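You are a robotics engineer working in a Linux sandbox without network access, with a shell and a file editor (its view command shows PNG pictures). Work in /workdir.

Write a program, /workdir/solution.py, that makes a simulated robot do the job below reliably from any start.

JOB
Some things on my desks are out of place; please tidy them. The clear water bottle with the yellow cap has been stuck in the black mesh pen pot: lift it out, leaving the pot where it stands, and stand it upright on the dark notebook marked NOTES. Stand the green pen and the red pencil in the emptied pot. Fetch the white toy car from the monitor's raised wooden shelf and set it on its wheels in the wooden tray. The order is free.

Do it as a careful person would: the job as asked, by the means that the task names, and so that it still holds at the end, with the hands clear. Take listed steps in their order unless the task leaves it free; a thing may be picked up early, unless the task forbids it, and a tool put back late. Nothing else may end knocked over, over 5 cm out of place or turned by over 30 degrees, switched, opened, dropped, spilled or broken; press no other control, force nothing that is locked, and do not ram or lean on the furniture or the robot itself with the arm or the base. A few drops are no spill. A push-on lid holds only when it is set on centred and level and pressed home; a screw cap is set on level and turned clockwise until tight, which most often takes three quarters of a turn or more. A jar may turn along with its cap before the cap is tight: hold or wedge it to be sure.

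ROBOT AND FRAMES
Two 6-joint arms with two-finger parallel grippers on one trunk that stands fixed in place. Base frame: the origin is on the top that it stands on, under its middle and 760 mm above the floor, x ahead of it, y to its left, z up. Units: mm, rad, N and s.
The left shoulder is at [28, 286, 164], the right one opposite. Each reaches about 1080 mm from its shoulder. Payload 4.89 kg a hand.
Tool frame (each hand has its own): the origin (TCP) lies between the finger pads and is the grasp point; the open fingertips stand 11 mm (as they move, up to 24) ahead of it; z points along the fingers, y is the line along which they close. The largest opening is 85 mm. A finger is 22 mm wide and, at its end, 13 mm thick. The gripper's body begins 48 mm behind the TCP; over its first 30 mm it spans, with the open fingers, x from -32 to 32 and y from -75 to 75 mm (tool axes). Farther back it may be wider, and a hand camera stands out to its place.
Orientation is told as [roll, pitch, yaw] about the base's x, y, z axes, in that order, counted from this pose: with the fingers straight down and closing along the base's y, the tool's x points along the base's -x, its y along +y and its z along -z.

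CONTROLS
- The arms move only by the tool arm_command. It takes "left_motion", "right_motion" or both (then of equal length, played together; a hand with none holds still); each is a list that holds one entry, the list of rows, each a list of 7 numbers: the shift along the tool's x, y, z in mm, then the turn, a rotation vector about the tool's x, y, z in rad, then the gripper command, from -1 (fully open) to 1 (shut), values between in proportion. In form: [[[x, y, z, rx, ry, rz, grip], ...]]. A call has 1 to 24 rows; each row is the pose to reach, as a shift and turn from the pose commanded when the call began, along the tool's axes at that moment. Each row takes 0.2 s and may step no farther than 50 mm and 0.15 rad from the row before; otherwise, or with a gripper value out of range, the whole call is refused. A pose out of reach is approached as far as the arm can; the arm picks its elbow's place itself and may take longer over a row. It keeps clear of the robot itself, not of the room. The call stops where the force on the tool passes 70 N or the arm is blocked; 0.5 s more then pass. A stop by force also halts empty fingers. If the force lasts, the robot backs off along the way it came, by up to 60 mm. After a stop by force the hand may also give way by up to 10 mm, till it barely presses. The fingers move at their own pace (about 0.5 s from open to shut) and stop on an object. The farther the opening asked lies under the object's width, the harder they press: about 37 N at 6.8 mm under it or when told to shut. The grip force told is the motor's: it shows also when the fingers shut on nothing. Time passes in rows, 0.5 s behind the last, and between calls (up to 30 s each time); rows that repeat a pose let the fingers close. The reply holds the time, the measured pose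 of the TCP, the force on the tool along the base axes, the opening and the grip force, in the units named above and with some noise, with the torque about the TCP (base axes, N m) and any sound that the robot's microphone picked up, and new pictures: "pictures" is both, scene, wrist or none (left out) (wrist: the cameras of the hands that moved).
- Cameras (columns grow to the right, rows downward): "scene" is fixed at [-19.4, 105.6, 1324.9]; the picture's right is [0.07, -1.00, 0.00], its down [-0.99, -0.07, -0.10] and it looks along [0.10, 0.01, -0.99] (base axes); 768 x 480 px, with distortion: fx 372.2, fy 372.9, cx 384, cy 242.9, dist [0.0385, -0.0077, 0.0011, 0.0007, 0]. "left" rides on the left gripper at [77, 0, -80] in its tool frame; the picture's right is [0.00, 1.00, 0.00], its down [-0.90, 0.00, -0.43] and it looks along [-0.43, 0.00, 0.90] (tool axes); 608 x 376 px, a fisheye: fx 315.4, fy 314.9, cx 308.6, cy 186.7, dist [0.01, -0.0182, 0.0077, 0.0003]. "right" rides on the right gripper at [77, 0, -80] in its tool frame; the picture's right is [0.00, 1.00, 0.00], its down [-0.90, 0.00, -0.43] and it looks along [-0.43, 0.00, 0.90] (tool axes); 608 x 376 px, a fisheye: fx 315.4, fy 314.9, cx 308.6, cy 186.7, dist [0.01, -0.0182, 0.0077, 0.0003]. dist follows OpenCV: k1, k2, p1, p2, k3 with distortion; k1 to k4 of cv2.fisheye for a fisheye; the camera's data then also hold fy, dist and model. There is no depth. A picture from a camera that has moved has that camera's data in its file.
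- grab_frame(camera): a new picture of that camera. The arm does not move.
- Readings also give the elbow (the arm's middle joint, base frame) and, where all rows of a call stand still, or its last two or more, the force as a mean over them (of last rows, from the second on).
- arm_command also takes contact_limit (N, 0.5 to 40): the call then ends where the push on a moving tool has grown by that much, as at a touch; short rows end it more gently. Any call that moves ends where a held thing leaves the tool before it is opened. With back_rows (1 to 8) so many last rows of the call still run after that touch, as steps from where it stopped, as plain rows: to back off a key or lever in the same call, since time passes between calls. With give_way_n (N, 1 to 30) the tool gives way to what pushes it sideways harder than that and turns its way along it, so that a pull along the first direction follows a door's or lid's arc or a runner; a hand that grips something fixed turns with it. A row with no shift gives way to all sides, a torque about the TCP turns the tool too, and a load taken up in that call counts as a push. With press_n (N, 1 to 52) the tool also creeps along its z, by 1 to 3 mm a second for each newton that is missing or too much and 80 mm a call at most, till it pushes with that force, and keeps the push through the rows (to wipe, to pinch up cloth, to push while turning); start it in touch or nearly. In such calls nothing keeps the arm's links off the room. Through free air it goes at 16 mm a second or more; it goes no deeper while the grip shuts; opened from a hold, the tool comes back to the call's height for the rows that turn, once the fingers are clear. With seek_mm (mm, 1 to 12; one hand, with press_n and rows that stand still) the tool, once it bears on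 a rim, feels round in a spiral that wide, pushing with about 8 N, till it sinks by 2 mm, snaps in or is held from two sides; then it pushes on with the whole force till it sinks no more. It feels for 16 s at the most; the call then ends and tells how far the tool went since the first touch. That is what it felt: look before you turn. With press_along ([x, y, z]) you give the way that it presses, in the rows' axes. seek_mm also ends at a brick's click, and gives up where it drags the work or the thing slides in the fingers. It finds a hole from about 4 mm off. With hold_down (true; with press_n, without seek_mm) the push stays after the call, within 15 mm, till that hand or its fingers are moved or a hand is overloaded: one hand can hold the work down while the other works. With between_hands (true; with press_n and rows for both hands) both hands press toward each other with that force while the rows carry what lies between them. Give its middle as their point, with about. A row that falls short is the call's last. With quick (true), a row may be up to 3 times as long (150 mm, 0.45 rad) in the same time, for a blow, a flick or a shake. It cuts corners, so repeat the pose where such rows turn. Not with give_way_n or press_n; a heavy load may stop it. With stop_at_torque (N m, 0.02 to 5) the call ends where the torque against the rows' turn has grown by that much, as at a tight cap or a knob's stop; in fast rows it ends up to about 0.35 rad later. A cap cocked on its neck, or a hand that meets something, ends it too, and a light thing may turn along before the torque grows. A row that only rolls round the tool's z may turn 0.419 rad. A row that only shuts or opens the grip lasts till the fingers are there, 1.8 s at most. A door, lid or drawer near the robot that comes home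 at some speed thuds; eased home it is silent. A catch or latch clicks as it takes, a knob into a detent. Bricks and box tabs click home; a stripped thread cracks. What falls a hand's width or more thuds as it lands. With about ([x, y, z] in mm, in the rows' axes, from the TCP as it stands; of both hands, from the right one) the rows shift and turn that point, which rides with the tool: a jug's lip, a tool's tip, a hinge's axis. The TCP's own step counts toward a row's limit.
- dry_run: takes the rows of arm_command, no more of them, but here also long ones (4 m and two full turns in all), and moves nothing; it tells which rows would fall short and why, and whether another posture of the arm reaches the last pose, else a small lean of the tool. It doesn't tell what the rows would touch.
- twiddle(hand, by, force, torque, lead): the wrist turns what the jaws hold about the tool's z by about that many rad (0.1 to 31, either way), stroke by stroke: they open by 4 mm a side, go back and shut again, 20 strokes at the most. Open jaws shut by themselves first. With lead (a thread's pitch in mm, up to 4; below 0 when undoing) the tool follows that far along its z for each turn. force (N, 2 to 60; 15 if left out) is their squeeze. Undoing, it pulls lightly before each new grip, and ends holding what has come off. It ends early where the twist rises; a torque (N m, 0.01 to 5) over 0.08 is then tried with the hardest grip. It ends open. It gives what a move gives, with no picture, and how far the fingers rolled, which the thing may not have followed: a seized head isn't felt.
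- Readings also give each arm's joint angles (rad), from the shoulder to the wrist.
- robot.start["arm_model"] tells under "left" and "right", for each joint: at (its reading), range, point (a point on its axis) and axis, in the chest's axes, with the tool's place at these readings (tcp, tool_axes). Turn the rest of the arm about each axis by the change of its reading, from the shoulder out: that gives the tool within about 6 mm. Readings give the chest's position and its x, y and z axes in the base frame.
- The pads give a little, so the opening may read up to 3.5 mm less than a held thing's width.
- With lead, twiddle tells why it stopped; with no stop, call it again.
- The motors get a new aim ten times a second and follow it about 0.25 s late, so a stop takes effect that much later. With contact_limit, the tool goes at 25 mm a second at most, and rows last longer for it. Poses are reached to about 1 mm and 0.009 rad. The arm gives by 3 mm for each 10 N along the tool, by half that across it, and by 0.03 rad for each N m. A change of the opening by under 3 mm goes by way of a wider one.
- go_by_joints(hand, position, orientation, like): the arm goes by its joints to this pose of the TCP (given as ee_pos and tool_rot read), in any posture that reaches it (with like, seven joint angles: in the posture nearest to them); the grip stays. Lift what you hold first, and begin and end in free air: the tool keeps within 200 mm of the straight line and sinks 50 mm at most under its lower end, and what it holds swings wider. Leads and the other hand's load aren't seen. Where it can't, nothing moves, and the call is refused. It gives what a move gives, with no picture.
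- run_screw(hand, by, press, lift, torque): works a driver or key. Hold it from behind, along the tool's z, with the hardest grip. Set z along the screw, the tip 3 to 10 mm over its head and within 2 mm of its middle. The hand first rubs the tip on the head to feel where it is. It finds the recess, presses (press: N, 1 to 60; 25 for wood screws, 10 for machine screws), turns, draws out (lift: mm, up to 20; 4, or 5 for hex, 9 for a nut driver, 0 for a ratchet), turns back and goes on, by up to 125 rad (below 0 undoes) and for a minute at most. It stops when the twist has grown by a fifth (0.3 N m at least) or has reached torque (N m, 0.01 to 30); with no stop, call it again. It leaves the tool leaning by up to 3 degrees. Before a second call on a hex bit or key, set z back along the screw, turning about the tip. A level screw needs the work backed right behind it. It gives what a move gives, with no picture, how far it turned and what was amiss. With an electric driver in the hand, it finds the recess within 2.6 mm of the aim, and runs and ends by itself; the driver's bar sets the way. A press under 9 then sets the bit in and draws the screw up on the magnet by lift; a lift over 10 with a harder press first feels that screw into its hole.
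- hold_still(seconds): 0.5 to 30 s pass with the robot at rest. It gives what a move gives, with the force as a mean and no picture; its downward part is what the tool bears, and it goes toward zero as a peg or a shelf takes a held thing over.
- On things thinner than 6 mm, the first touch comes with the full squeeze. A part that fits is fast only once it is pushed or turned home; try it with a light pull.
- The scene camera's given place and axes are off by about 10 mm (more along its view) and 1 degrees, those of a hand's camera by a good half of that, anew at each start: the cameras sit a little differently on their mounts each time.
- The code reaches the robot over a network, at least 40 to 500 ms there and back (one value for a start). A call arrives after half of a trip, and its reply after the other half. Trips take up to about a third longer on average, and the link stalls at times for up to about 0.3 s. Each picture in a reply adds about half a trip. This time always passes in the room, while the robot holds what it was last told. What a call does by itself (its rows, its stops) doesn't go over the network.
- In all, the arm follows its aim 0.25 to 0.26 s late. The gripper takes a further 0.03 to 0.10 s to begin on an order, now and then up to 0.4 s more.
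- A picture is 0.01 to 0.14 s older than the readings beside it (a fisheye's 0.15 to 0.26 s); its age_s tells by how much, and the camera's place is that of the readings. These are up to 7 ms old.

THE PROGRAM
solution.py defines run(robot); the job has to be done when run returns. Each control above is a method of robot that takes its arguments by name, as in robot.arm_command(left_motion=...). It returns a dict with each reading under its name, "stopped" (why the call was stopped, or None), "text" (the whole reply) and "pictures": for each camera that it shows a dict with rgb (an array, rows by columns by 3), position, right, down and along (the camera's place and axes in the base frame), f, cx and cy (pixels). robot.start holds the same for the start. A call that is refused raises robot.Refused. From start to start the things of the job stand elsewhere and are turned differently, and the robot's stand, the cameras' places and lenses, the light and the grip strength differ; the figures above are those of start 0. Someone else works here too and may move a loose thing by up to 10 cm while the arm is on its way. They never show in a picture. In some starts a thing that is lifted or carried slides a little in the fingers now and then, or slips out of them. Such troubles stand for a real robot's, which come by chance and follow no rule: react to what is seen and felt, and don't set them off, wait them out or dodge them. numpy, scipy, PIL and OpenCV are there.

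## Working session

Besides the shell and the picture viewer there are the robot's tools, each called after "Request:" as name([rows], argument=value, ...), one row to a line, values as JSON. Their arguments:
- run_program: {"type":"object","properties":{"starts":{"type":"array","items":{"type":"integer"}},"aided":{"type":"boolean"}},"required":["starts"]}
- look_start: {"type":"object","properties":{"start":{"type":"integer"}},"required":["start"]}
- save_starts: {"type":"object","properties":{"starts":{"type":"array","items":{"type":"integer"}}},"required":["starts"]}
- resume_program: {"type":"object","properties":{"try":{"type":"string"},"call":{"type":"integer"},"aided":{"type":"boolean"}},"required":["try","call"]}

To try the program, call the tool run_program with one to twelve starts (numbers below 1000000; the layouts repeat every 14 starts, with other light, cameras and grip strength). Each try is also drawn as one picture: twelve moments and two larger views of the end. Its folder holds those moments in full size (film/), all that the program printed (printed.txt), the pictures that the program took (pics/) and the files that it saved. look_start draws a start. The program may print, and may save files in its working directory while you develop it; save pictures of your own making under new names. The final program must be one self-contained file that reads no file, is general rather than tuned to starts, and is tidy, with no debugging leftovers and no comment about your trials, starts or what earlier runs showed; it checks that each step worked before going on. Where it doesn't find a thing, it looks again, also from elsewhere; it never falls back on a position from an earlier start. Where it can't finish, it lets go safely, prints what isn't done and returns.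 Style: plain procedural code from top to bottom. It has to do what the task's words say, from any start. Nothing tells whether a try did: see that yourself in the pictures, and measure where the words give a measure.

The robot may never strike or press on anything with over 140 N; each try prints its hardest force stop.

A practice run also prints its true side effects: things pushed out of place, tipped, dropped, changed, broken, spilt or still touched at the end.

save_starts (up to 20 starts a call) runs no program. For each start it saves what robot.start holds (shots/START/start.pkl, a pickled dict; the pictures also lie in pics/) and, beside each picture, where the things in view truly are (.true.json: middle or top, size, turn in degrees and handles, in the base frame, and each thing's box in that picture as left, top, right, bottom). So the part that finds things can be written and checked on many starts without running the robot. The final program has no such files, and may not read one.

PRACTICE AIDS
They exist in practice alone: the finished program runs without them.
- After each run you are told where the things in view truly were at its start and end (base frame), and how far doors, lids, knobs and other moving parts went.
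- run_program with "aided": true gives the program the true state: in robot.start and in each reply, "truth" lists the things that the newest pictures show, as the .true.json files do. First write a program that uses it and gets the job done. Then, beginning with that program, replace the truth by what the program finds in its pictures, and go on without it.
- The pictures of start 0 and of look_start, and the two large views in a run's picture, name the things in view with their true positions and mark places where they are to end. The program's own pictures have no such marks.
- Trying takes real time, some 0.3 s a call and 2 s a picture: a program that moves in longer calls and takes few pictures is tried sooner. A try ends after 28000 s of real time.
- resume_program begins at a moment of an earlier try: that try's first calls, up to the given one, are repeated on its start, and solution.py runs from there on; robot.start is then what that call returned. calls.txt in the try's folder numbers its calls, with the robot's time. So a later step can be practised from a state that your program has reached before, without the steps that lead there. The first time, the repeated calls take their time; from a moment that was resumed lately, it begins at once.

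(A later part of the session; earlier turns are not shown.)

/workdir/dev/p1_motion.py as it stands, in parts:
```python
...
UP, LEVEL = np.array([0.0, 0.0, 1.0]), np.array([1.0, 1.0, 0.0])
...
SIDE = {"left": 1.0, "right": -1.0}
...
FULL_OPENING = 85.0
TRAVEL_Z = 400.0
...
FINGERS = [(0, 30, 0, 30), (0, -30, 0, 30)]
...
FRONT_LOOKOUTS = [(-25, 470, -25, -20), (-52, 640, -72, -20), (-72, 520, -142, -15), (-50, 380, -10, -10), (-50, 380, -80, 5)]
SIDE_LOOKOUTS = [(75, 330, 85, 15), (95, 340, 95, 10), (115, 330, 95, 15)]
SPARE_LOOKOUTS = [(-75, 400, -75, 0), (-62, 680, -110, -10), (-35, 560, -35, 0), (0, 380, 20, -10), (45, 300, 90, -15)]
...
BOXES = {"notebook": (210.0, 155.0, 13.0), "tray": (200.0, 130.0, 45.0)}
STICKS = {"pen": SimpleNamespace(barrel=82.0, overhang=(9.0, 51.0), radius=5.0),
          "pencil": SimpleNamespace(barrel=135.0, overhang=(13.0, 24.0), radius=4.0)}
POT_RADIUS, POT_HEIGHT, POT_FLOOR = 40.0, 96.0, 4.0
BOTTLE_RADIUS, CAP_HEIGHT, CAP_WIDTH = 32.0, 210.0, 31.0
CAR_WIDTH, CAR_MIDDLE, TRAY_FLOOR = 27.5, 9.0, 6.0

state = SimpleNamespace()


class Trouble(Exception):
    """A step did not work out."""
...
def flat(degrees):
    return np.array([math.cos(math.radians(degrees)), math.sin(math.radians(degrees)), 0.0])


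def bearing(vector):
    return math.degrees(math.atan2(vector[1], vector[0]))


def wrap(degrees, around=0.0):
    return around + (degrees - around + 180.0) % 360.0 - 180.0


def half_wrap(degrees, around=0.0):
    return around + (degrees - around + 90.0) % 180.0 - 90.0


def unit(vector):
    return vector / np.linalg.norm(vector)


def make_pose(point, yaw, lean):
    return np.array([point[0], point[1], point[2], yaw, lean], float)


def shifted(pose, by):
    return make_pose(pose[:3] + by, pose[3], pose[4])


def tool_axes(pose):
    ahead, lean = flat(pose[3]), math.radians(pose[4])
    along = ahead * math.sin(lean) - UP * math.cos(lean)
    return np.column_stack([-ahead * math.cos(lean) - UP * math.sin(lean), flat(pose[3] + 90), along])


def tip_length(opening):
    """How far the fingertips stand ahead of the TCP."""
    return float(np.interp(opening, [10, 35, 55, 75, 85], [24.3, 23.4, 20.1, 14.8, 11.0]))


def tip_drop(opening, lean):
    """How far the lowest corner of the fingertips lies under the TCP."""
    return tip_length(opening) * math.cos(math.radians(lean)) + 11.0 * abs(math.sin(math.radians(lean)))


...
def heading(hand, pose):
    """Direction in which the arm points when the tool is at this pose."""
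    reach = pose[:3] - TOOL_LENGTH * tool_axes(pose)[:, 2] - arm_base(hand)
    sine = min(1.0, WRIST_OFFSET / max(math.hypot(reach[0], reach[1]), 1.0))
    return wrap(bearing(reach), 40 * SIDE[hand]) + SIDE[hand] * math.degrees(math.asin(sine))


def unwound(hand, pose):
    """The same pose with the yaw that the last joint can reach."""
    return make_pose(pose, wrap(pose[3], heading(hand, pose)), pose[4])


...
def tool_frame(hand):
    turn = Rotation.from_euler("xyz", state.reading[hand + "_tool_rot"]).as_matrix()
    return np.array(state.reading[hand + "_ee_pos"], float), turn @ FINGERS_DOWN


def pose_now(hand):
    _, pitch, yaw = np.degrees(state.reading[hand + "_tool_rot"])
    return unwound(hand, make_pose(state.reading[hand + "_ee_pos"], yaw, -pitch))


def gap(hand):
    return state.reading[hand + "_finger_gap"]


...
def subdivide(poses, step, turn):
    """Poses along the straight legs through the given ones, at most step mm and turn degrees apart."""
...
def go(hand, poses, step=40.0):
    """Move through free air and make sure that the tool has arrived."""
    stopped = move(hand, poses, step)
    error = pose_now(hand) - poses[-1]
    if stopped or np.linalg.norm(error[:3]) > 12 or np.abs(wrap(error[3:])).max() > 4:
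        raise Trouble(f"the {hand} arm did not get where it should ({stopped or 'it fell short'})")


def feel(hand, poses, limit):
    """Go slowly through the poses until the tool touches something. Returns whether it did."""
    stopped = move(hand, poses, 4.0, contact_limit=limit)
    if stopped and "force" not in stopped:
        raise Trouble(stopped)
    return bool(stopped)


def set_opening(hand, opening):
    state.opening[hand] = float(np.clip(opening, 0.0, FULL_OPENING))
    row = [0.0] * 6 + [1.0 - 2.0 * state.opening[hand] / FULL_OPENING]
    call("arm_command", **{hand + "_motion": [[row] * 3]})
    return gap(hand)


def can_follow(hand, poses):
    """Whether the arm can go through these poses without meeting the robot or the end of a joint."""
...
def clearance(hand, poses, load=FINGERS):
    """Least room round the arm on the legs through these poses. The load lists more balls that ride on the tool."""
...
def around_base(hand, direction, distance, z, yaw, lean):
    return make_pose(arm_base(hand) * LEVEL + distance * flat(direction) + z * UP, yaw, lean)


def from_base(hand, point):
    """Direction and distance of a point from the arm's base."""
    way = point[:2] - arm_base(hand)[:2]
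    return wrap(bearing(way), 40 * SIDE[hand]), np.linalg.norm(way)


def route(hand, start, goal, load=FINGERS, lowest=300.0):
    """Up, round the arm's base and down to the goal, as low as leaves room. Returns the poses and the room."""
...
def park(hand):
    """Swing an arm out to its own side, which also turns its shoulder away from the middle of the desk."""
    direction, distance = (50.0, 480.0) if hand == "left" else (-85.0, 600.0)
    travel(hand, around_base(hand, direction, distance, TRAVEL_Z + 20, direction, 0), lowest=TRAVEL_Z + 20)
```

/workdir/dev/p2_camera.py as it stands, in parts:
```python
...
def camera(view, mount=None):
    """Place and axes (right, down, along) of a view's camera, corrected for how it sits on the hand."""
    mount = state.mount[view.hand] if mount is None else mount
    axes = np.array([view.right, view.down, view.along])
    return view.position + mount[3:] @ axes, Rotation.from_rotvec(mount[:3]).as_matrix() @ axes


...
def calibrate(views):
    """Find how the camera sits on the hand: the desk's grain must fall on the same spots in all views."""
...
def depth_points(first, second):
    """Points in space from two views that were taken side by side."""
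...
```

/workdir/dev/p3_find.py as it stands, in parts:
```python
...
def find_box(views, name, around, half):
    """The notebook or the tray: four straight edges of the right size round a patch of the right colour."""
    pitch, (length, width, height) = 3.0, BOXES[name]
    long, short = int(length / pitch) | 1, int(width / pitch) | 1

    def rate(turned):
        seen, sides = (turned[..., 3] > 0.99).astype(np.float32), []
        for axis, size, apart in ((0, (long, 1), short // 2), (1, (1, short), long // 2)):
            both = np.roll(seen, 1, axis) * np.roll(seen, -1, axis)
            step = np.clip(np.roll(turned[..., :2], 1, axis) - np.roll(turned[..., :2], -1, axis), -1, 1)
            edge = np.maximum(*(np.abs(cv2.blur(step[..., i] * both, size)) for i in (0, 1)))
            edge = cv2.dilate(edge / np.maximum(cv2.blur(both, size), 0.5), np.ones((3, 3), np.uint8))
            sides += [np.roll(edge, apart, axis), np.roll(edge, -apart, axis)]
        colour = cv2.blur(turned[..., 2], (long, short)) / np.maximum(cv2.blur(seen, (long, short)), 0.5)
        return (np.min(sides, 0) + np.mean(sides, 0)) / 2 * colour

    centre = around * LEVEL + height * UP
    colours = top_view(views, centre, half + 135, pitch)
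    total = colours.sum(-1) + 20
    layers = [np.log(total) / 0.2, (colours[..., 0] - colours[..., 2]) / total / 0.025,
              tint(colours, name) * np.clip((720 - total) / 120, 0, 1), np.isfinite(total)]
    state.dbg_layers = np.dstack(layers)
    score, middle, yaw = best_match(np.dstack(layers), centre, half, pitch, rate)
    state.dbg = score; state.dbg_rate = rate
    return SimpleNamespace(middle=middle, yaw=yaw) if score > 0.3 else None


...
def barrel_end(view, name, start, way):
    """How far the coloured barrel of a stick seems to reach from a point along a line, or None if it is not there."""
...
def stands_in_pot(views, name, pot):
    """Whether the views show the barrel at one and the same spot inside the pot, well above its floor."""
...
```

```bash
cd /workdir/dev; sed -i 's/if score > 0.3 else None/if score > 0.42 else None/' p3_find.py
cat > p4_job.py <<'E'


# ---------------------------------------------------------------- looking about

def look(hand):
    call("hold_still", seconds=0.5)
    picture = call("grab_frame", camera=hand)["pictures"][hand]
    return SimpleNamespace(**picture, hand=hand, tool=tool_frame(hand), gap=gap(hand))


def lookouts(hand, table):
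    return [around_base(hand, SIDE[hand] * direction, distance, TRAVEL_Z, SIDE[hand] * yaw, lean)
            for direction, distance, yaw, lean in table]


def overhead(hand, point):
    """Poses that leave room and from which the hand's camera looks down on a point, each from another side."""
    yaw = heading(hand, make_pose(point, 0, 0))
    poses = []
    for turn, distance in ((90, 60), (-90, 60), (180, 70), (0, 70), (180, 150)):
        spot = point * LEVEL + 30 * flat(yaw) + distance * flat(yaw + turn)
        tries = (make_pose(spot + z * UP, yaw, -10) for z in (max(280, point[2] + 125), 360, TRAVEL_Z))
        poses += [pose for pose in tries if clearance(hand, [pose]) > 25][:1]
    return poses


def on_side_desk(hand, point):
    return SIDE[hand] * from_base(hand, point)[0] > 45


def survey(hand):
    """Look round with pairs of pictures: set the camera right, note what stands about and find the things."""
    pairs = []
    for pose in lookouts(hand, FRONT_LOOKOUTS + (SIDE_LOOKOUTS if hand == "left" else [])):
        travel(hand, pose, lowest=TRAVEL_Z)
        first = look(hand)
        go(hand, [shifted(pose, 30 * flat(pose[3] + 90))])
        pairs.append((first, look(hand)))
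    views = [first for first, _ in pairs]
    front, side = views[:len(FRONT_LOOKOUTS)], views[len(FRONT_LOOKOUTS):]
    calibrate(front)
    for name in ("cap", "notebook", "tray", "pen", "pencil", "car"):
        found = find(side if name == "car" else front, name)
        if found:
            state.places[name] = found
    cells, counts = np.unique(np.round(np.vstack([depth_points(*pair) for pair in pairs]) / 10), axis=0, return_counts=True)
    tops = {(x, y): z for x, y, z in 10 * cells[counts >= 6] if z > 20}
    state.posts = []
    for (x, y), top in tops.items():
        spot = np.array([x, y, top])
        on_bottle = "cap" in state.places and np.linalg.norm((spot - state.places["cap"].middle)[:2]) < POT_RADIUS + 20
        if from_base(hand, spot)[1] > 190 and not on_bottle:
            # The monitor overhangs its shelf, so whatever is raised on that desk counts as tall.
            state.posts.append([x, y, 5, 1000 if top > 120 and on_side_desk(hand, spot) else top])


def use(hand):
    """Let this arm work and the other one wait out of its way."""
    if hand != state.hand:
        park("right" if hand == "left" else "left")
        state.hand, state.posts = hand, []
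        survey(hand)


def locate(hand, name, least=2):
    """Look for a thing from above its last place, then from all round. Returns it and the views that show it."""
    last = state.places.get(name)
    tables = [FRONT_LOOKOUTS, SPARE_LOOKOUTS]
    if name == "car":
        tables.insert(0 if last is None or on_side_desk(hand, last.middle) else 1, SIDE_LOOKOUTS)
    views = []
    for pose in (overhead(hand, last.middle) if last else []) + lookouts(hand, sum(tables, [])):
        try:
            travel(hand, pose)
        except Trouble:
            continue
        views = views[-3:] + [look(hand)]
        found = find(views, name) if len(views) >= least else None
        if found:
            state.places[name] = found
            return found, views
    raise Trouble(f"the {name} is nowhere to be seen")


def inside(box, name, point, margin):
    """Whether a point lies over the notebook or the tray, at least so far from its edges."""
    length, width, _ = BOXES[name]
    way = point - box.middle
    return abs(way @ flat(box.yaw)) < length / 2 - margin and abs(way @ flat(box.yaw + 90)) < width / 2 - margin


# ---------------------------------------------------------------- holding and letting go

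def check_hold(hand, width):
    if abs(gap(hand) - width) > 4.5:
        raise Trouble(f"the fingers are {gap(hand):.0f} mm apart and do not hold it as they should")


def back_out(hand):
    """Leave the way in to the last grasp backwards, if the hand is still on it."""
    if state.way_in:
        poses = subdivide(state.way_in, 8.0, 90.0)
        distances = [np.linalg.norm((pose - pose_now(hand))[:3]) for pose in poses]
        if min(distances) < 25:
            go(hand, [shifted(pose, 5 * UP) for pose in poses[np.argmin(distances)::-3]] + state.way_in[:1], 25.0)


def recover(hand):
    """Set down whatever the hand holds where it came from, and go back up into free air."""
    if state.opening[hand] == 0 and gap(hand) > 3:
        back_out(hand)
        travel(hand, state.way_in[0], lowest=TRAVEL_Z, step=25.0)
        feel(hand, state.way_in[1:], 4.0)
    set_opening(hand, max(state.opening[hand], gap(hand) + 30))
    back_out(hand)
    state.way_in = None
    pose = pose_now(hand)
    go(hand, [shifted(pose, max(300 - pose[2], 0) * UP)], 25.0)


# ---------------------------------------------------------------- the bottle

def move_bottle():
    use("left")
    hand = state.hand
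    book, _ = locate(hand, "notebook")
    cap, _ = locate(hand, "cap")
    if cap.middle[2] < CAP_HEIGHT - 25:
        raise Trouble("the bottle does not stand upright")

    # With the notebook off to one side of the hand, the hanging bottle does not hide it.
    lifted = (cap.middle[2] + POT_HEIGHT + 32) * UP
    sideways = bearing(book.middle - cap.middle) + 90
    ahead = heading(hand, make_pose(cap.middle, 0, 0))
    legs = [[make_pose(spot, yaw, 0) for spot in (cap.middle * LEVEL + lifted, book.middle * LEVEL + lifted, book.middle + (CAP_HEIGHT + 12) * UP)]
            for yaw in (half_wrap(sideways, ahead), ahead, ahead - 60, ahead + 60)]
    yaw = max(legs, key=lambda poses: min(clearance(hand, poses, []), 20))[0][3]

    set_opening(hand, 60)
    travel(hand, make_pose(cap.middle + 55 * UP, yaw, 0))
    seen = refind_patch(look(hand), "cap", cap.middle)
    if seen is None or np.linalg.norm(seen.middle - cap.middle) > 12:
        raise Trouble("the cap is not where it was")
    grasp = make_pose(seen.middle + 12 * UP, pose_now(hand)[3], 0)
    high = make_pose(grasp[:3] * LEVEL + lifted, grasp[3], 0)
    state.way_in = [high, shifted(grasp, 40 * UP), grasp]
    go(hand, state.way_in[1:2])
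    if feel(hand, [grasp], 5.0):
        raise Trouble("something is in the way of the fingers")
    set_opening(hand, 0)
    check_hold(hand, CAP_WIDTH)
    go(hand, [shifted(grasp, 16 * UP)], 8.0)
    go(hand, [high], 15.0)
    book = find([look(hand)], "notebook") or book
    check_hold(hand, CAP_WIDTH)

    goal = make_pose(book.middle + (CAP_HEIGHT + 12) * UP, grasp[3], 0)
    go(hand, [make_pose(goal[:3] * LEVEL + lifted, goal[3], 0), shifted(goal, 30 * UP)], 20.0)
    if not feel(hand, [shifted(goal, -12 * UP)], 3.0) or pose_now(hand)[2] > goal[2] + 20:
        raise Trouble("the bottle did not meet the notebook where it should")
    set_opening(hand, 70)
    state.places["pot"] = state.places.get("pot", SimpleNamespace(middle=cap.middle * LEVEL + POT_HEIGHT * UP))
    state.places["notebook"], cap.middle = book, goal[:3] - 12 * UP
    go(hand, [shifted(pose_now(hand), 100 * UP)], 20.0)


def bottle_stands_on_notebook():
    cap, views = locate(state.hand, "cap")
    book = find(views, "notebook") or locate(state.hand, "notebook")[0]
    return cap.middle[2] > CAP_HEIGHT - 5 and inside(book, "notebook", cap.middle, BOTTLE_RADIUS)


# ---------------------------------------------------------------- the pen and the pencil

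def stick_load(foot, way):
    """Balls that cover a held stick, whose foot and direction are given in tool axes."""
    return FINGERS + [(*(foot - back * way), 12) for back in (0, 30, 60, 90)]


def pot_poses(hand, foot, way, yaw):
    """Poses to look at the pot, to hold a stick over it, and with the stick on its floor, leaning a little."""
    pot = state.places["pot"].middle * LEVEL
    lean = 76 - math.degrees(math.atan2(way[2], way[0]))
    spot = pot + POT_FLOOR * UP - 6 * flat(yaw) - 8 * sum(flat(used) for used in state.leaning.values())
    down = unwound(hand, make_pose(spot - tool_axes(make_pose(spot, yaw, lean)) @ foot, yaw, lean))
    return [make_pose(pot + 45 * flat(yaw) + 280 * UP, down[3], -8), shifted(down, 135 * UP - 10 * flat(yaw)), down]


def plan_stick(hand, name, stick):
    """The best way to pinch a lying stick with its foot towards the camera and bring it into the pot, or None."""
    plans = []
    for end, lean in product((0, 1), (-35, -25)):
        way = unit(stick.ends[end] - stick.ends[1 - end])
        grasp = make_pose(stick.ends[end] - PINCH_TO_FOOT * way, bearing(-way), lean + math.degrees(math.asin(way[2])) * -1)
        axes = tool_axes(grasp)
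        grasp = unwound(hand, shifted(grasp, (0.3 - STICKS[name].radius) * UP - axes @ [-11, 0, tip_length(0)]))
        foot, way = axes.T @ (stick.ends[end] - grasp[:3]), axes.T @ way
        room = clearance(hand, [shifted(grasp, 250 * UP), grasp], [(0, 22, 5, 10), (0, -22, 5, 10)])
        if room < 0 or any(np.abs(grasp - pose).max() < 5 for pose in state.blocked):
            continue
        for yaw in range(-180, 180, 30):
            poses = pot_poses(hand, foot, way, yaw)
            if all(abs(wrap(yaw - used)) > 55 for used in state.leaning.values()):
                least = min(room, clearance(hand, poses[:2], stick_load(foot, way)), clearance(hand, poses[1:], []))
                cost = (-min(least, 50) + 0.1 * abs(poses[2][3] - grasp[3]) + 0.1 * abs(poses[2][3] - heading(hand, poses[2]))
                        + 0.5 * lean + 0.1 * stick.overhangs[end])
                if least > 5:
                    plans.append(SimpleNamespace(cost=cost, grasp=grasp, foot=foot, way=way, yaw=yaw, poses=poses, overhang=stick.overhangs[end]))
    for plan in sorted(plans, key=lambda plan: plan.cost):
        there = route(hand, pose_now(hand), plan.grasp)[0]
        onward, room = route(hand, plan.grasp, plan.poses[0], stick_load(plan.foot, plan.way), 200.0)
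        if room > 0 and can_follow(hand, there + onward + plan.poses[1:]):
            return plan
    return None


def stick_reach(hand, name, frame, plan):
    """Look along the planned line of the stick: the view and where its barrel seems to end, counted from the pinch."""
    view, (origin, axes) = look(hand), frame
    reach = barrel_end(view, name, origin + axes @ (plan.foot - PINCH_TO_FOOT * plan.way), axes @ plan.way)
    if reach is None:
        raise Trouble(f"the {name} is not where it should be")
    return view, reach


def hanging_stick(hand, name, plan, reach):
    """Foot and direction of the held stick in tool axes. It may have swung about the pinch, which shifts its end."""
    origin, axes = tool_frame(hand)
    view, seeming = stick_reach(hand, name, (origin, axes), plan)
    pinch, eye = plan.foot - PINCH_TO_FOOT * plan.way, axes.T @ (camera(view)[0] - origin)
    ways = Rotation.from_euler("y", np.arange(-40, 21)[:, None], degrees=True).apply(plan.way)
    way = max(ways, key=lambda way: unit(pinch + reach * way - eye) @ unit(pinch + seeming * plan.way - eye))
    if way @ plan.way < math.cos(math.radians(28)):
        raise Trouble(f"the {name} has swung too far in the fingers")
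    return pinch + (reach + plan.overhang) * way, way


def move_stick(name):
    state.leaning.pop(name, None)
    locate(state.hand, "pot")
    for hand in sorted(SIDE, key=lambda hand: hand != state.hand):
        use(hand)
        plan = plan_stick(hand, name, locate(hand, name)[0])
        if plan:
            break
    else:
        state.blocked = []
        raise Trouble(f"neither arm has room to take the {name}")

    grasp, width = plan.grasp, 2 * STICKS[name].radius
    set_opening(hand, 36)
    travel(hand, shifted(grasp, 50 * UP))
    state.way_in = [shifted(grasp, 200 * UP), shifted(grasp, 50 * UP), grasp]
    if abs(stick_reach(hand, name, (grasp[:3], tool_axes(grasp)), plan)[1] + plan.overhang - PINCH_TO_FOOT) > 18:
        raise Trouble(f"the {name} is not where it was")
    lowest = shifted(grasp, -min(8, max(grasp[2] - tip_drop(0, grasp[4]) - 0.3, 0)) * UP)
    if feel(hand, [lowest], 4.0):
        if pose_now(hand)[2] > grasp[2] + 3:
            state.blocked.append(grasp)
            raise Trouble("something is in the way of the fingers")
        go(hand, [shifted(pose_now(hand), 2 * UP)])
    set_opening(hand, 0)
    check_hold(hand, width)
    _, reach = stick_reach(hand, name, tool_frame(hand), plan)
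    if abs(reach + plan.overhang - PINCH_TO_FOOT) > 18:
        raise Trouble(f"the {name} is not held where it should be")
    go(hand, [shifted(grasp, 30 * UP)], 10.0)
    travel(hand, plan.poses[0], stick_load(plan.foot, plan.way), 200.0, 30.0)
    state.places["pot"] = find([look(hand)], "pot") or state.places["pot"]

    foot, way = plan.foot, plan.way
    for aim in (0, 10, -10):
        go(hand, pot_poses(hand, foot, way, plan.yaw)[1:2], 25.0)
        check_hold(hand, width)
        foot, way = hanging_stick(hand, name, plan, reach)
        _, over, down = (shifted(pose, aim * flat(plan.yaw)) for pose in pot_poses(hand, foot, way, plan.yaw))
        go(hand, [over], 25.0)
        feel(hand, [shifted(down, 15 * UP), shifted(down, -8 * UP)], 2.5)
        if pose_now(hand)[2] < down[2] + 40:
            break
    else:
        raise Trouble(f"the {name} does not go into the pot")
    set_opening(hand, 30)
    state.leaning[name] = plan.yaw
    back = shifted(pose_now(hand), -60 * tool_axes(down)[:, 2])
    go(hand, [back, shifted(back, 110 * UP)], 20.0)


def stick_stands_in_pot(name):
    pot, views = locate(state.hand, "pot", least=3)
    return stands_in_pot(views, name, pot.middle)


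# ---------------------------------------------------------------- the car

def car_grasp(car, yaw, lean):
    """The pose with the open fingers astride the car and their tips on the surface that it stands on."""
    return make_pose(car.middle + 4 * flat(yaw) + (tip_drop(CAR_OPENING, lean) - CAR_MIDDLE) * UP, yaw, lean)


def reach_under_monitor(hand, car):
    """Come in low from the shelf's open side, camera on top, as square to the car as the wrist can turn."""
    out = from_base(hand, car.middle)[0] + 180
    grasp = car_grasp(car, np.clip(half_wrap(car.yaw, out - 35), out - 70, out), -42)
    near = shifted(grasp, 60 * flat(grasp[3]) + 16 * UP)
    front = shifted(near, 60 * flat(out) + 10 * UP)
    return [shifted(front, 70 * flat(out) + 60 * UP), front, near, shifted(grasp, 10 * UP), grasp]


def reach_from_above(hand, car):
    """Come down on the car with the yaw and lean that leave most room."""
    grasps = [unwound(hand, car_grasp(car, car.yaw + turn, lean)) for lean in (-25, -10, -42) for turn in (0, 180)]
    ways = [[shifted(grasp, 200 * UP), shifted(grasp, 60 * UP), shifted(grasp, 10 * UP), grasp] for grasp in grasps]
    for way in sorted(ways, key=lambda way: -min(clearance(hand, way, [(0, 45, 0, 8), (0, -45, 0, 8)]), 20)):
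        if can_follow(hand, route(hand, pose_now(hand), way[0])[0] + way[1:]):
            return way
    raise Trouble("there is no room to take the car")


def take_car(hand):
    car, views = locate(hand, "car")
    on_shelf = car.middle[2] > 100
    if not car.upright:
        raise Trouble("the car is not on its wheels")
    reach = reach_under_monitor if on_shelf else reach_from_above
    set_opening(hand, CAR_OPENING)
    state.way_in = reach(hand, car)
    travel(hand, state.way_in[0])
    for stage in range(1, len(state.way_in) - 2):
        views.append(look(hand))
        go(hand, [state.way_in[stage]], 25.0)
    views.append(look(hand))
    if on_shelf:
        car = find(views, "car") or car
    seen = refind_patch(views[-1], "car", car.middle)
    if seen is None or np.linalg.norm(seen.middle - car.middle) > 15:
        raise Trouble("the car is not where it was")
    state.way_in = [shifted(pose, seen.middle - state.places["car"].middle) for pose in state.way_in]
    grasp = state.way_in[-1]
    if not feel(hand, [*state.way_in[-3:-1], shifted(grasp, -10 * UP)], 3.0) or abs(pose_now(hand)[2] - grasp[2]) > 9:
        raise Trouble("the fingertips did not meet the surface beside the car")
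    state.way_in[-1] = shifted(pose_now(hand), (tip_drop(CAR_WIDTH, grasp[4]) - tip_drop(CAR_OPENING, grasp[4]) + 1.5) * UP)
    go(hand, state.way_in[-1:])
    set_opening(hand, 0)
    check_hold(hand, CAR_WIDTH)
    go(hand, [shifted(state.way_in[-1], 6 * UP)], 4.0)
    back_out(hand)
    check_hold(hand, CAR_WIDTH)


def move_car():
    use("left")
    hand = state.hand
    tray, _ = locate(hand, "tray")
    take_car(hand)
    lean, load = state.way_in[-1][4], FINGERS + [(0, 0, 5, 42)]
    if on_side_desk(hand, pose_now(hand)):
        # The desks meet at the arm's base; farther out there is only the floor beneath.
        direction = from_base(hand, pose_now(hand))[0]
        go(hand, [around_base(hand, way, distance, z, way, lean) for way, distance, z in
                  ((direction, 260, 150), (70, 180, 110), (45, 165, 110), (20, 180, 110))], 25.0)
    floor = tray.middle * LEVEL + (TRAY_FLOOR + tip_drop(CAR_WIDTH, lean) + 1) * UP
    goals = [unwound(hand, make_pose(floor, tray.yaw + turn, lean)) for turn in range(0, 360, 45)]
    ways = [route(hand, pose_now(hand), shifted(goal, 120 * UP), load, 110.0) + (goal,) for goal in goals]
    way, _, goal = max(ways, key=lambda entry: min(entry[1], 30) + min(clearance(hand, entry[0][-1:] + [entry[2]], []), 10)
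                       - 0.03 * abs(entry[2][3] - pose_now(hand)[3]))
    go(hand, way, 25.0)
    seen = find([look(hand)], "tray") or tray
    goal = shifted(goal, seen.middle - tray.middle)
    check_hold(hand, CAR_WIDTH)
    go(hand, [shifted(goal, 120 * UP), shifted(goal, 70 * UP)], 20.0)
    if not feel(hand, [shifted(goal, -8 * UP)], 3.0) or pose_now(hand)[2] > goal[2] + 20:
        raise Trouble("the car did not meet the tray's floor")
    go(hand, [shifted(pose_now(hand), 1.0 * UP)])
    set_opening(hand, 55)
    state.places["car"].middle = goal[:3] * LEVEL + (TRAY_FLOOR + CAR_MIDDLE) * UP
    go(hand, [shifted(goal, 30 * UP), shifted(goal, 200 * UP)], 20.0)


def car_stands_in_tray():
    use("left")
    car, views = locate(state.hand, "car")
    if not car.upright or car.middle[2] > BOXES["tray"][2] - 15:
        return False
    return inside(find(views, "tray") or locate(state.hand, "tray")[0], "tray", car.middle, CAR_WIDTH / 2)


# ---------------------------------------------------------------- the job

def carry_out(name, act, check):
    """Try a step until a look shows that it has worked."""
    for _ in range(ATTEMPTS):
        try:
            act()
            state.way_in = None
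            if check():
                return True
            print(f"{name}: it is not in its place yet")
        except Trouble as trouble:
            print(f"{name}: {trouble}")
            recover(state.hand)
    return False


def run(robot):
    state.__dict__.update(robot=robot, reading=robot.start, hand=None, opening=dict.fromkeys(SIDE, FULL_OPENING),
                          mount={hand: np.zeros(6) for hand in SIDE}, posts=[], places={}, leaning={}, blocked=[], way_in=None)
    steps = {"bottle": (move_bottle, bottle_stands_on_notebook),
             "car": (move_car, car_stands_in_tray),
             "pen": (lambda: move_stick("pen"), lambda: stick_stands_in_pot("pen")),
             "pencil": (lambda: move_stick("pencil"), lambda: stick_stands_in_pot("pencil"))}
    for hand in SIDE:
        pose = pose_now(hand)
        go(hand, [shifted(pose, (TRAVEL_Z + 20 - pose[2]) * UP)])
    use("left")
    for name, (act, check) in steps.items():
        if name in ONLY and not carry_out(name, act, check):
            print("NOT DONE", name)
E
python3 - <<'E'
s=open('/workdir/dev/p1_motion.py').read()
s=s.replace('''CAR_WIDTH, CAR_MIDDLE, TRAY_FLOOR = 27.5, 9.0, 6.0
''','''CAR_WIDTH, CAR_MIDDLE, TRAY_FLOOR = 27.5, 9.0, 6.0

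PINCH_TO_FOOT, CAR_OPENING, ATTEMPTS = 110.0, 80.0, 6
''')
open('/workdir/dev/p1_motion.py','w').write(s)
E
cat > devhooks.py <<'E'


# ======== dev hooks
import pickle as _pickle, builtins as _b, inspect as _inspect, traceback as _tb
ONLY = ("bottle", "car", "pen", "pencil")
_count = [0]; _calls = [0]; TRUTH = {}
_log = open('log.txt', 'w')
_TN = dict(cap='lid', notebook='notebook', pen='pen', pencil='pencil', pot='pen pot', car='toy coupe', tray='wooden tray')
def note(*a):
    _log.write('%d %.1f ' % (_calls[0], state.reading['time_s']) + ' '.join(map(str, a)) + '\n'); _log.flush()
def print(*a):
    _b.print('%.0f' % state.reading['time_s'], *a); note('!!', *a)
_call = call
def call(control, **kw):
    _calls[0] += 1
    r = _call(control, **kw)
    state.last = r
    for t in r.get('truth') or []:
        if 'centre' in t: TRUTH[t['name']] = t
    if r.get('stopped'): note('stop', r['stopped'][:90], r[state.hand+'_ee_pos'], r[state.hand+'_force'])
    if control == 'dry_run' and 'would fall short' in r['text']: note('dry', r['text'][:160])
    if any(w in r['text'] for w in ('thud', 'clatter')): note('SOUND', r['text'][-120:])
    return r
_look = look
def look(hand):
    v = _look(hand); tag = _inspect.stack()[1].function
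    d = dict(v.__dict__); d['rgb'] = cv2.imencode('.png', v.rgb)[1]; d['tag'] = tag; d['truth'] = state.last.get('truth'); d['mount'] = state.mount[hand]
    _count[0] += 1; v.n = _count[0]
    _pickle.dump(d, open('v%03d_%s.pkl' % (_count[0], tag), 'wb'))
    return v
def _err(name, f):
    if f is None: return 'None'
    t = TRUTH.get(_TN[name]); s = str(f.middle.round(1))
    if t: s += ' err ' + str((f.middle - t['centre']).round(1))
    if hasattr(f, 'yaw'): s += ' yaw %.0f' % f.yaw + (' (%s)' % t['yaw'] if t else '')
    if hasattr(f, 'upright'): s += ' up %s' % f.upright
    if hasattr(f, 'overhangs'): s += ' %s' % (f.overhangs,)
    return s
_find = find
def find(views, name):
    state.dbg = None; f = _find(views, name); note('find', name, [v.n for v in views], _err(name, f), state.dbg if name in ('pot', 'tray', 'notebook', 'pen', 'pencil') else ''); return f
_refind = refind_patch
def refind_patch(view, name, near):
    f = _refind(view, name, near); note('refind', name, view.n, _err(name, f)); return f
def _spy(fname, show):
    inner = globals()[fname]
    def outer(*a, **k):
        r = inner(*a, **k); note(fname, *show(a, r)); return r
    globals()[fname] = outer
_spy('set_opening', lambda a, r: (a[1], r, pose_now(a[0]).round(1)))
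_spy('barrel_end', lambda a, r: (a[0].n, r))
_spy('stands_in_pot', lambda a, r: (a[1], r, state.dbg))
_spy('plan_stick', lambda a, r: (a[0], a[1]) + ((r.grasp.round(), r.yaw, r.overhang, round(r.cost)) if r else (None,)))
def _inhand(a, r):
    t = TRUTH.get(a[1]); o, A = tool_frame(a[0])
    return r[0].round(1), round(math.degrees(math.atan2(r[1][2], r[1][0]))), 'planned', a[2].foot.round(1), 'truth', (t['tilt'], t['foot_top_z'], 'est foot z', (o + A @ r[0]).round(1)) if t else ''
_spy('hanging_stick', _inhand)
_spy('calibrate', lambda a, r: (state.cal, state.mount[a[0][0].hand].round(3)))
def _dump(a, r):
    _pickle.dump(state.posts, open('posts_%s.pkl' % a[0], 'wb')); return (len(state.posts),)
_spy('survey', _dump)
_travel = travel
def travel(hand, goal, load=FINGERS, lowest=300.0, step=40.0):
    way, room = route(hand, pose_now(hand), goal, load, lowest)
    if room < 30 or way[-2][2] > max(lowest, goal[2]) + 1: note('route', goal.round(), 'z', way[-2][2].round(), 'room', np.round(room))
    go(hand, way, step)
E
cat > build.sh <<'E'
cd /workdir/dev; cat p1_motion.py p2_camera.py p3_find.py p4_job.py devhooks.py $1 > ../solution.py; python3 -m py_compile ../solution.py
E
sh build.sh; python3 -m pyflakes ../solution.py 2>&1 | head
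```

```text
python3.13: No module named pyflakes
```

Request:
run_program(starts=[13], aided=true)

```text
start 13: the program ran to its end; ended at 1022 s after 549 calls; force stops 0; side effects: none; picture: runs/020_start13/film.png
truly, at the start (base frame, mm): water bottle middle [400.0, 0.0, 111.0], turned 0.0 degrees; notebook middle [416.0, -140.0, 7.0], turned -87.0 degrees; pen middle [79.0, -139.0, 5.0], turned 87.0 degrees; pen pot top [400.0, 0.0, 4.0], turned 0.0 degrees; pencil middle [165.0, 97.0, 4.0], turned -98.0 degrees; toy coupe middle [-53.0, 947.0, 167.0], turned 4.0 degrees; wooden tray top [530.0, 60.0, 6.0], turned 90.0 degrees; spray bottle trigger middle [563.0, -270.0, 225.0], turned to -0.0 degrees (shut 0.0, open 20.0); spray bottle middle [600.0, -270.0, 135.0], turned 0.0 degrees; power strip switch middle [652.0, 215.0, 40.0], turned to 12.0 degrees (shut -12.0, open 12.0); lid middle [400.0, 0.0, 214.0], turned 0.0 degrees; aa battery middle [501.0, 314.0, 7.0], turned 20.0 degrees; harmonica middle [400.0, 200.0, 11.0], turned -105.0 degrees; wooden tray middle [530.0, 60.0, 23.0], turned 90.0 degrees; guitar string box middle [541.0, 418.0, 12.0], turned -81.0 degrees; bass string box middle [545.0, 418.0, 4.0], turned -90.0 degrees
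truly, at the end (base frame, mm): water bottle middle [412.0, -143.0, 120.0], turned 0.0 degrees; notebook middle [416.0, -140.0, 7.0], turned -87.0 degrees; pen middle [415.0, 4.0, 64.0], turned 123.0 degrees; pen pot top [399.0, 0.0, 4.0], turned 0.0 degrees; pencil middle [412.0, 9.0, 75.0], turned -158.0 degrees; toy coupe middle [530.0, 66.0, 18.0], turned 97.0 degrees; wooden tray top [530.0, 60.0, 6.0], turned 90.0 degrees; lid middle [412.0, -143.0, 223.0], turned 0.0 degrees; pen pot middle [399.0, 0.0, 49.0], turned 0.0 degrees; sponge middle [290.0, 90.0, 16.0]; spray bottle trigger middle [563.0, -270.0, 225.0], turned to -0.0 degrees (shut 0.0, open 20.0); wooden tray middle [530.0, 60.0, 23.0], turned 90.0 degrees; tempo dial middle [282.0, 213.0, 35.0], turned to 67.5 degrees (shut 0.0, open 270.0); harmonica middle [400.0, 200.0, 11.0], turned -105.0 degrees; drive gain knob middle [316.0, -298.0, 43.0], turned to 135.0 degrees (shut 0.0, open 270.0); metronome middle [290.0, 240.0, 14.0], turned -90.0 degrees
truly, parts that move: spray bottle trigger turns from 0 (shut) to 20 (open) degrees: -0 at the start, -0 to -0 on the way, -0 at the end; power strip switch turns from -12 (shut) to 12 (open) degrees: 12 at the start, 12 to 12 on the way, 12 at the end; capo jaw turns from 0 (shut) to 25 (open) degrees: -0 at the start, -0 to -0 on the way, -0 at the end; drive gain knob turns from 0 (shut) to 270 (open) degrees: 135 at the start, 135 to 135 on the way, 135 at the end; drive tone knob turns from 0 (shut) to 270 (open) degrees: 135 at the start, 135 to 135 on the way, 135 at the end; tempo dial turns from 0 (shut) to 270 (open) degrees: 67.5 at the start, 67.5 to 67.5 on the way, 67.5 at the end; metronome switch turns from -12 (shut) to 12 (open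) degrees: -12 at the start, -12 to -12 on the way, -12 at the end; drive pedal footswitch slides from 0 (shut) to 2 (open) mm: -0 at the start, -0 to -0 on the way, -0 at the end
369 pen: neither arm has room to take the pen
508 pen: neither arm has room to take the pen
620 pen: neither arm has room to take the pen
854 pencil: the fingers are 0 mm apart and do not hold it as they should
```

```bash
cd /workdir/runs/020_start13; cut -c1-210 log.txt | awk '!/ dry / || c++<4' | head -120
```

```text
53 78.3 calibrate (np.int64(1276), np.float64(0.7103335929663552)) [ 7.000e-03  7.000e-03 -4.000e-03  1.004e+01  2.000e-01  4.513e+00]
53 78.3 find cap [1, 3, 5, 7, 9] [399.8  -0.6 212.2] err [-0.2 -0.6 -1.8] 
53 78.3 find notebook [1, 3, 5, 7, 9] [ 412.3 -139.3   13. ] err [-3.7  0.7  6. ] yaw 3 (-87.0) 0.5576105713844299
53 78.3 find tray [1, 3, 5, 7, 9] [524.9  61.9  45. ] err [-5.1  1.9 22. ] yaw 90 (90.0) 0.7922456860542297
53 78.3 find pen [1, 3, 5, 7, 9] [  78.3 -139.     5. ] err [-0.7  0.   0. ] (9.0, 51.0) (array([6.43746214, 6.89612305]), 3, array([0.5, 7. ], dtype=float32))
53 78.3 find pencil [1, 3, 5, 7, 9] [165.4  97.8   4. ] err [ 0.4  0.8 -0. ] (13.0, 24.0) (array([7.47500097, 7.11154545]), 3, array([1.4, 2.9], dtype=float32))
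53 78.3 find car [11, 13, 15] [-53.3 950.9 161.7] err [-0.3  3.9 -5.3] yaw 4 (4.0) up True 
53 78.3 survey 3235
53 78.3 route [ 476. -119.  280.  -46.  -10.] z 300.0 room -46.0
61 113.7 find notebook [17, 18] [ 414.  -144.7   13. ] err [-2.  -4.7  6. ] yaw 3 (-87.0) 0.8158740401268005
67 123.3 find cap [19, 20] [400.   -0.5 212.3] err [-0.  -0.5 -1.7] 
68 125.7 set_opening 60 60.4 [390.  -68.2 337.2 -36.7  -9.9]
71 129.7 refind cap 21 [399.2  -0.6 212.3] err [-0.8 -0.6 -1.7]
74 136.0 set_opening 0 31.2 [ 3.990e+02 -3.000e-01  2.252e+02  5.800e+00  3.000e-01]
78 140.9 find notebook [22] [ 412.8 -143.3   13. ] err [-3.2 -3.3  6. ] yaw 3 (-87.0) 0.6120781898498535
80 148.1 stop stopped in row 10 (left hand): the force on the tool changed by as much as was asked; the  [412.5, -144.1, 234.7] [0.3, 0.3, -3.2]
81 149.9 set_opening 70 70.2 [ 411.4 -143.8  234.5    5.8   -0. ]
88 160.2 find cap [23, 24] None 
91 164.0 find cap [23, 24, 25] None 
94 167.8 find cap [23, 24, 25, 26] [ 414.3 -143.3  215.1] err [ 2.3 -0.3 -7.9] 
94 167.8 find notebook [23, 24, 25, 26] [ 412.6 -142.6   13. ] err [-3.4 -2.6  6. ] yaw 3 (-87.0) 0.5988933444023132
100 177.9 find tray [27, 28] [530.9  60.5  45. ] err [ 0.9  0.5 22. ] yaw 90 (90.0) 0.8743837475776672
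100 177.9 route [145. 739. 400.  85.  15.] z 400.0 room 12.0
104 189.1 route [ 30. 759. 400.  95.  10.] z 400.0 room -42.0
107 193.1 find car [29, 30] None 
107 193.1 route [-79. 719. 400.  95.  15.] z 400.0 room -41.0
110 197.3 find car [29, 30, 31] [-52.5 952.5 162.3] err [ 0.5  5.5 -4.7] yaw 5 (4.0) up True 
111 199.8 set_opening 80.0 79.9 [-80.  718.3 400.5  95.1  14.7]
111 199.8 route [-80. 791. 256. 212. -42.] z 300.0 room 18.0
120 213.4 find car [29, 30, 31, 32, 33, 34] [-52.4 945.8 163.4] err [ 0.6 -1.2 -3.6] yaw 3 (4.0) up True 
120 213.4 refind car 34 [-52.4 945.8 163.4] err [ 0.6 -1.2 -3.6] yaw 3 (4.0) up True
121 221.2 stop stopped in row 22 (left hand): the force on the tool changed by as much as was asked; the  [-56.1, 943.5, 172.7] [0.4, -0.8, 1.1]
123 224.5 set_opening 0 26.8 [-56.  943.4 182.1 211.7 -42. ]
131 247.1 find tray [35] None 0.34838172793388367
133 254.0 stop stopped in row 16 (left hand): the force on the tool changed by as much as was asked; the  [530.1, 60.3, 46.2] [1.3, -0.1, 0.0]
135 256.7 set_opening 55 55.7 [530.3  60.2  47.  -89.6 -41.8]
142 268.8 find car [36, 37] [530.8  64.8   9.7] err [ 0.8 -1.2 -8.3] yaw 98 (97.0) up True 
142 268.8 find tray [36, 37] [531.   61.6  45. ] err [ 1.   1.6 22. ] yaw 90 (90.0) 0.8015011548995972
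148 277.5 find pot [38, 39] [400.6   0.9  96. ] err [ 0.6  0.9 47. ] 0.6782210270563761
154 288.6 find pen [40, 41] [  77.9 -139.8    5. ] err [-1.1 -0.8  0. ] (9.0, 51.0) (array([7.34887413, 6.31831249]), 2, array([0.1, 5.3], dtype=float32))
154 288.6 plan_stick left pen None
187 347.3 calibrate (np.int64(875), np.float64(0.655481087493891)) [-8.000e-03 -1.400e-02 -3.000e-03  4.666e+00 -1.885e+00  4.684e+00]
187 347.3 find cap [42, 44, 46, 48, 50] [ 413.1 -142.2  220.1] err [ 1.1  0.8 -2.9] 
187 347.3 find notebook [42, 44, 46, 48, 50] [ 415.4 -146.1   13. ] err [-0.6 -6.1  6. ] yaw 3 (-87.0) 0.8311245441436768
187 347.3 find tray [42, 44, 46, 48, 50] [527.8  57.2  45. ] err [-2.2 -2.8 22. ] yaw 90 (90.0) 0.8612803220748901
187 347.3 find pen [42, 44, 46, 48, 50] [  79.2 -138.     5. ] err [0.2 1.  0. ] (9.0, 51.0) (array([ 5.86180365, 10.24976599]), 2, array([0.7, 4.2], dtype=float32))
187 347.3 find pencil [42, 44, 46, 48, 50] [167.1  98.4   4. ] err [2.1 1.4 0. ] (13.0, 24.0) (array([5.54425205, 5.83019382]), 3, array([2.4, 5.6], dtype=float32))
187 347.3 find car [] None 
187 347.3 survey 1590
193 368.7 find pen [52, 53] [  79.2 -138.2    5. ] err [0.2 0.8 0. ] (9.0, 51.0) (array([3.22227981, 4.06467006]), 2, array([0.2, 2.5], dtype=float32))
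193 368.7 plan_stick right pen None
193 368.7 !! pen: neither arm has room to take the pen
194 371.2 set_opening 115.1 85.1 [ 148.8 -143.4  281.3   57.6   -9.8]
201 380.6 find pot [54, 55] [402.1  -1.4  96. ] err [ 2.1 -1.4 47. ] 0.6239709655443827
207 393.0 find pen [56, 57] [  79.  -138.4    5. ] err [-0.   0.6  0. ] (9.0, 51.0) (array([1.01063692, 3.20341677]), 2, array([0.3, 2. ], dtype=float32))
207 393.0 plan_stick right pen None
207 393.0 route [  112. -1018.   420.   -85.     0.] z 420.0 room 17.0
258 473.7 calibrate (np.int64(1029), np.float64(0.7145139962819188)) [ 6.0000e-03  7.0000e-03 -4.0000e-03  1.0299e+01  4.2000e-01  4.1010e+00]
258 473.7 find cap [58, 60, 62, 64, 66] None 
258 473.7 find notebook [58, 60, 62, 64, 66] [ 414.2 -141.2   13. ] err [-1.8 -1.2  6. ] yaw 3 (-87.0) 0.6577774286270142
258 473.7 find tray [58, 60, 62, 64, 66] [526.6  60.   45. ] err [-3.4 -0.  22. ] yaw 90 (90.0) 0.727960467338562
258 473.7 find pen [58, 60, 62, 64, 66] [  78.1 -139.     5. ] err [-0.9 -0.   0. ] (9.0, 51.0) (array([8.6097972 , 7.75997711]), 3, array([0.8, 7.4], dtype=float32))
258 473.7 find pencil [58, 60, 62, 64, 66] [165.1  96.9   4. ] err [ 0.1 -0.1 -0. ] (13.0, 24.0) (array([5.80186976, 6.57432515]), 3, array([1. , 1.1], dtype=float32))
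258 473.7 find car [68, 70, 72] None 
258 473.7 survey 3024
266 508.4 find pen [74, 75] [  78.2 -139.6    5. ] err [-0.8 -0.6  0. ] (9.0, 51.0) (array([4.41389133, 4.36303671]), 2, array([0.1, 5.2], dtype=float32))
267 508.4 dry left hand would fall short: row 3 (row 3: the arm would meet the other arm; short by 26.0 mm and 0.0 rad; another posture of the arm reaches the last pose)
268 508.4 dry left hand would fall short: row 3 (row 3: the arm would meet the other arm; short by 26.0 mm and 0.0 rad; another posture of the arm reaches the last pose)
269 508.4 dry left hand would fall short: row 3 (row 3: the arm would meet the other arm; short by 26.0 mm and 0.0 rad; another posture of the arm reaches the last pose)
270 508.4 dry left hand would fall short: row 3 (row 3: the arm would meet the other arm; short by 26.0 mm and 0.0 rad; another posture of the arm reaches the last pose)
275 508.4 plan_stick left pen None
275 508.4 !! pen: neither arm has room to take the pen
276 515.8 set_opening 85.7 85.4 [  30.7 -183.6  282.1  -74.4  -10.3]
283 526.6 find pot [76, 77] [400.5   0.6  96. ] err [ 0.5  0.6 47. ] 0.6215623617172241
289 537.7 find pen [78, 79] [  78.2 -139.9    5. ] err [-0.8 -0.9  0. ] (9.0, 51.0) (array([6.47119577, 5.55946641]), 2, array([0.1, 5. ], dtype=float32))
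298 537.7 plan_stick left pen None
331 600.7 calibrate (np.int64(940), np.float64(0.6396479218887394)) [-9.000e-03 -1.300e-02 -2.000e-03  4.679e+00 -1.292e+00  4.240e+00]
331 600.7 find cap [80, 82, 84, 86, 88] [ 413.3 -142.1  219.9] err [ 1.3  0.9 -3.1] 
331 600.7 find notebook [80, 82, 84, 86, 88] [ 414.6 -145.4   13. ] err [-1.4 -5.4  6. ] yaw 3 (-87.0) 0.8189487457275391
331 600.7 find tray [80, 82, 84, 86, 88] [527.   57.9  45. ] err [-3.  -2.1 22. ] yaw 90 (90.0) 0.8554151058197021
331 600.7 find pen [80, 82, 84, 86, 88] [  78.9 -138.4    5. ] err [-0.1  0.6  0. ] (9.0, 51.0) (array([5.31179532, 7.54575105]), 2, array([0.7, 3.7], dtype=float32))
331 600.7 find pencil [80, 82, 84, 86, 88] [166.7  98.8   4. ] err [1.7 1.8 0. ] (13.0, 24.0) (array([6.74119401, 6.31219639]), 3, array([2.4, 6. ], dtype=float32))
331 600.7 find car [] None 
331 600.7 survey 1709
337 619.5 find pen [90, 91] [  79.2 -138.     5. ] err [0.2 1.  0. ] (9.0, 51.0) (array([4.25785256, 6.78901012]), 2, array([0.3, 1.7], dtype=float32))
337 619.5 plan_stick right pen None
337 619.5 !! pen: neither arm has room to take the pen
338 621.9 set_opening 115.1 85.1 [ 144.3 -143.5  279.    57.9  -10. ]
345 631.2 find pot [92, 93] [402.8  -1.6  96. ] err [ 2.8 -1.6 47. ] 0.5777045687039692
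351 642.9 find pen [94, 95] [  79.2 -138.4    5. ] err [0.2 0.6 0. ] (9.0, 51.0) (array([2.47872846, 6.31826612]), 2, array([0.3, 2.2], dtype=float32))
351 642.9 plan_stick right pen None
402 723.4 calibrate (np.int64(1194), np.float64(0.6703160648682627)) [ 6.0000e-03  7.0000e-03 -3.0000e-03  1.0123e+01  3.9300e-01  4.4210e+00]
402 723.4 find cap [96, 98, 100, 102, 104] None 
402 723.4 find notebook [96, 98, 100, 102, 104] [ 410.9 -142.3   13. ] err [-5.1 -2.3  6. ] yaw 3 (-87.0) 0.7154821753501892
402 723.4 find tray [96, 98, 100, 102, 104] [520.3  62.   45. ] err [-9.7  2.  22. ] yaw 90 (90.0) 0.7325795888900757
402 723.4 find pen [96, 98, 100, 102, 104] [  77.9 -139.     5. ] err [-1.1  0.   0. ] (9.0, 51.0) (array([3.24277096, 8.45784852]), 3, array([0.8, 6.4], dtype=float32))
402 723.4 find pencil [96, 98, 100, 102, 104] [165.1  97.4   4. ] err [0.1 0.4 0. ] (13.0, 24.0) (array([8.01885248, 7.61271136]), 3, array([1.2, 2.7], dtype=float32))
402 723.4 find car [106, 108, 110] None 
402 723.4 survey 3185
402 723.4 route [ 144. -152.  280.  -74.  -10.] z 300.0 room -50.0
410 756.0 find pen [112, 113] [  77.8 -139.3    5. ] err [-1.2 -0.3  0. ] (9.0, 51.0) (array([5.06533058, 4.18636547]), 2, array([0.1, 4.9], dtype=float32))
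411 756.0 plan_stick left pen [  76. -179.   27.  -93.  -25.] -60 51.0 -26
412 760.2 set_opening 36 36.6 [  29.2 -184.1  280.9  -74.6  -10. ]
415 764.7 barrel_end 114 59.0
417 770.3 set_opening 0 12.2 [  76.6 -179.5   27.3  -92.6  -24.8]
419 771.6 barrel_end 115 59.0
423 779.9 find pot [116] [400.4  -1.2  96. ] err [ 0.4 -1.2 47. ] 0.6957751909891764
426 785.6 barrel_end 117 59.0
426 785.6 hanging_stick [90.7 -0.  66.5] 25 planned [90.7 -0.  66.5] truth (76, [137.0, 277.0], 'est foot z', array([392.6,  13.3, 138.9]))
429 796.3 stop stopped in row 15 (left hand): the force on the tool changed by as much as was asked; the  [400.5, -1.7, 116.9] [-0.5, 0.4, -0.1]
430 798.0 set_opening 30 30.1 [400.5  -1.6 116.8 -60.6  51.2]
440 813.4 find pot [118, 119, 120] [399.5   2.5  96. ] err [ 0.5  1.5 47. ] 0.6205338769488864
440 813.4 stands_in_pot pen True [1. 1. 1. 1. 1. 1.]
446 824.2 find pot [121, 122] [400.1   1.3  96. ] err [ 1.1  0.3 47. ] 0.5278857747713724
452 834.9 find pencil [123, 124] None 1.0
455 839.1 find pencil [123, 124, 125] [164.9  97.1   4. ] err [-0.1  0.1  0. ] (13.0, 24.0) (array([5.64361119, 1.74119702]), 2, array([0.2, 4.3], dtype=float32))
456 839.1 plan_stick left pencil [162.  73.  27. -98. -25.] 0 24.0 -17
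457 843.4 set_opening 36 35.9 [136.8 127.5 282.6 -48.3 -10.3]
460 848.6 barrel_end 126 87.0
462 854.0 set_opening 0 0.3 [163.   73.   28.9 -97.5 -24.9]
```

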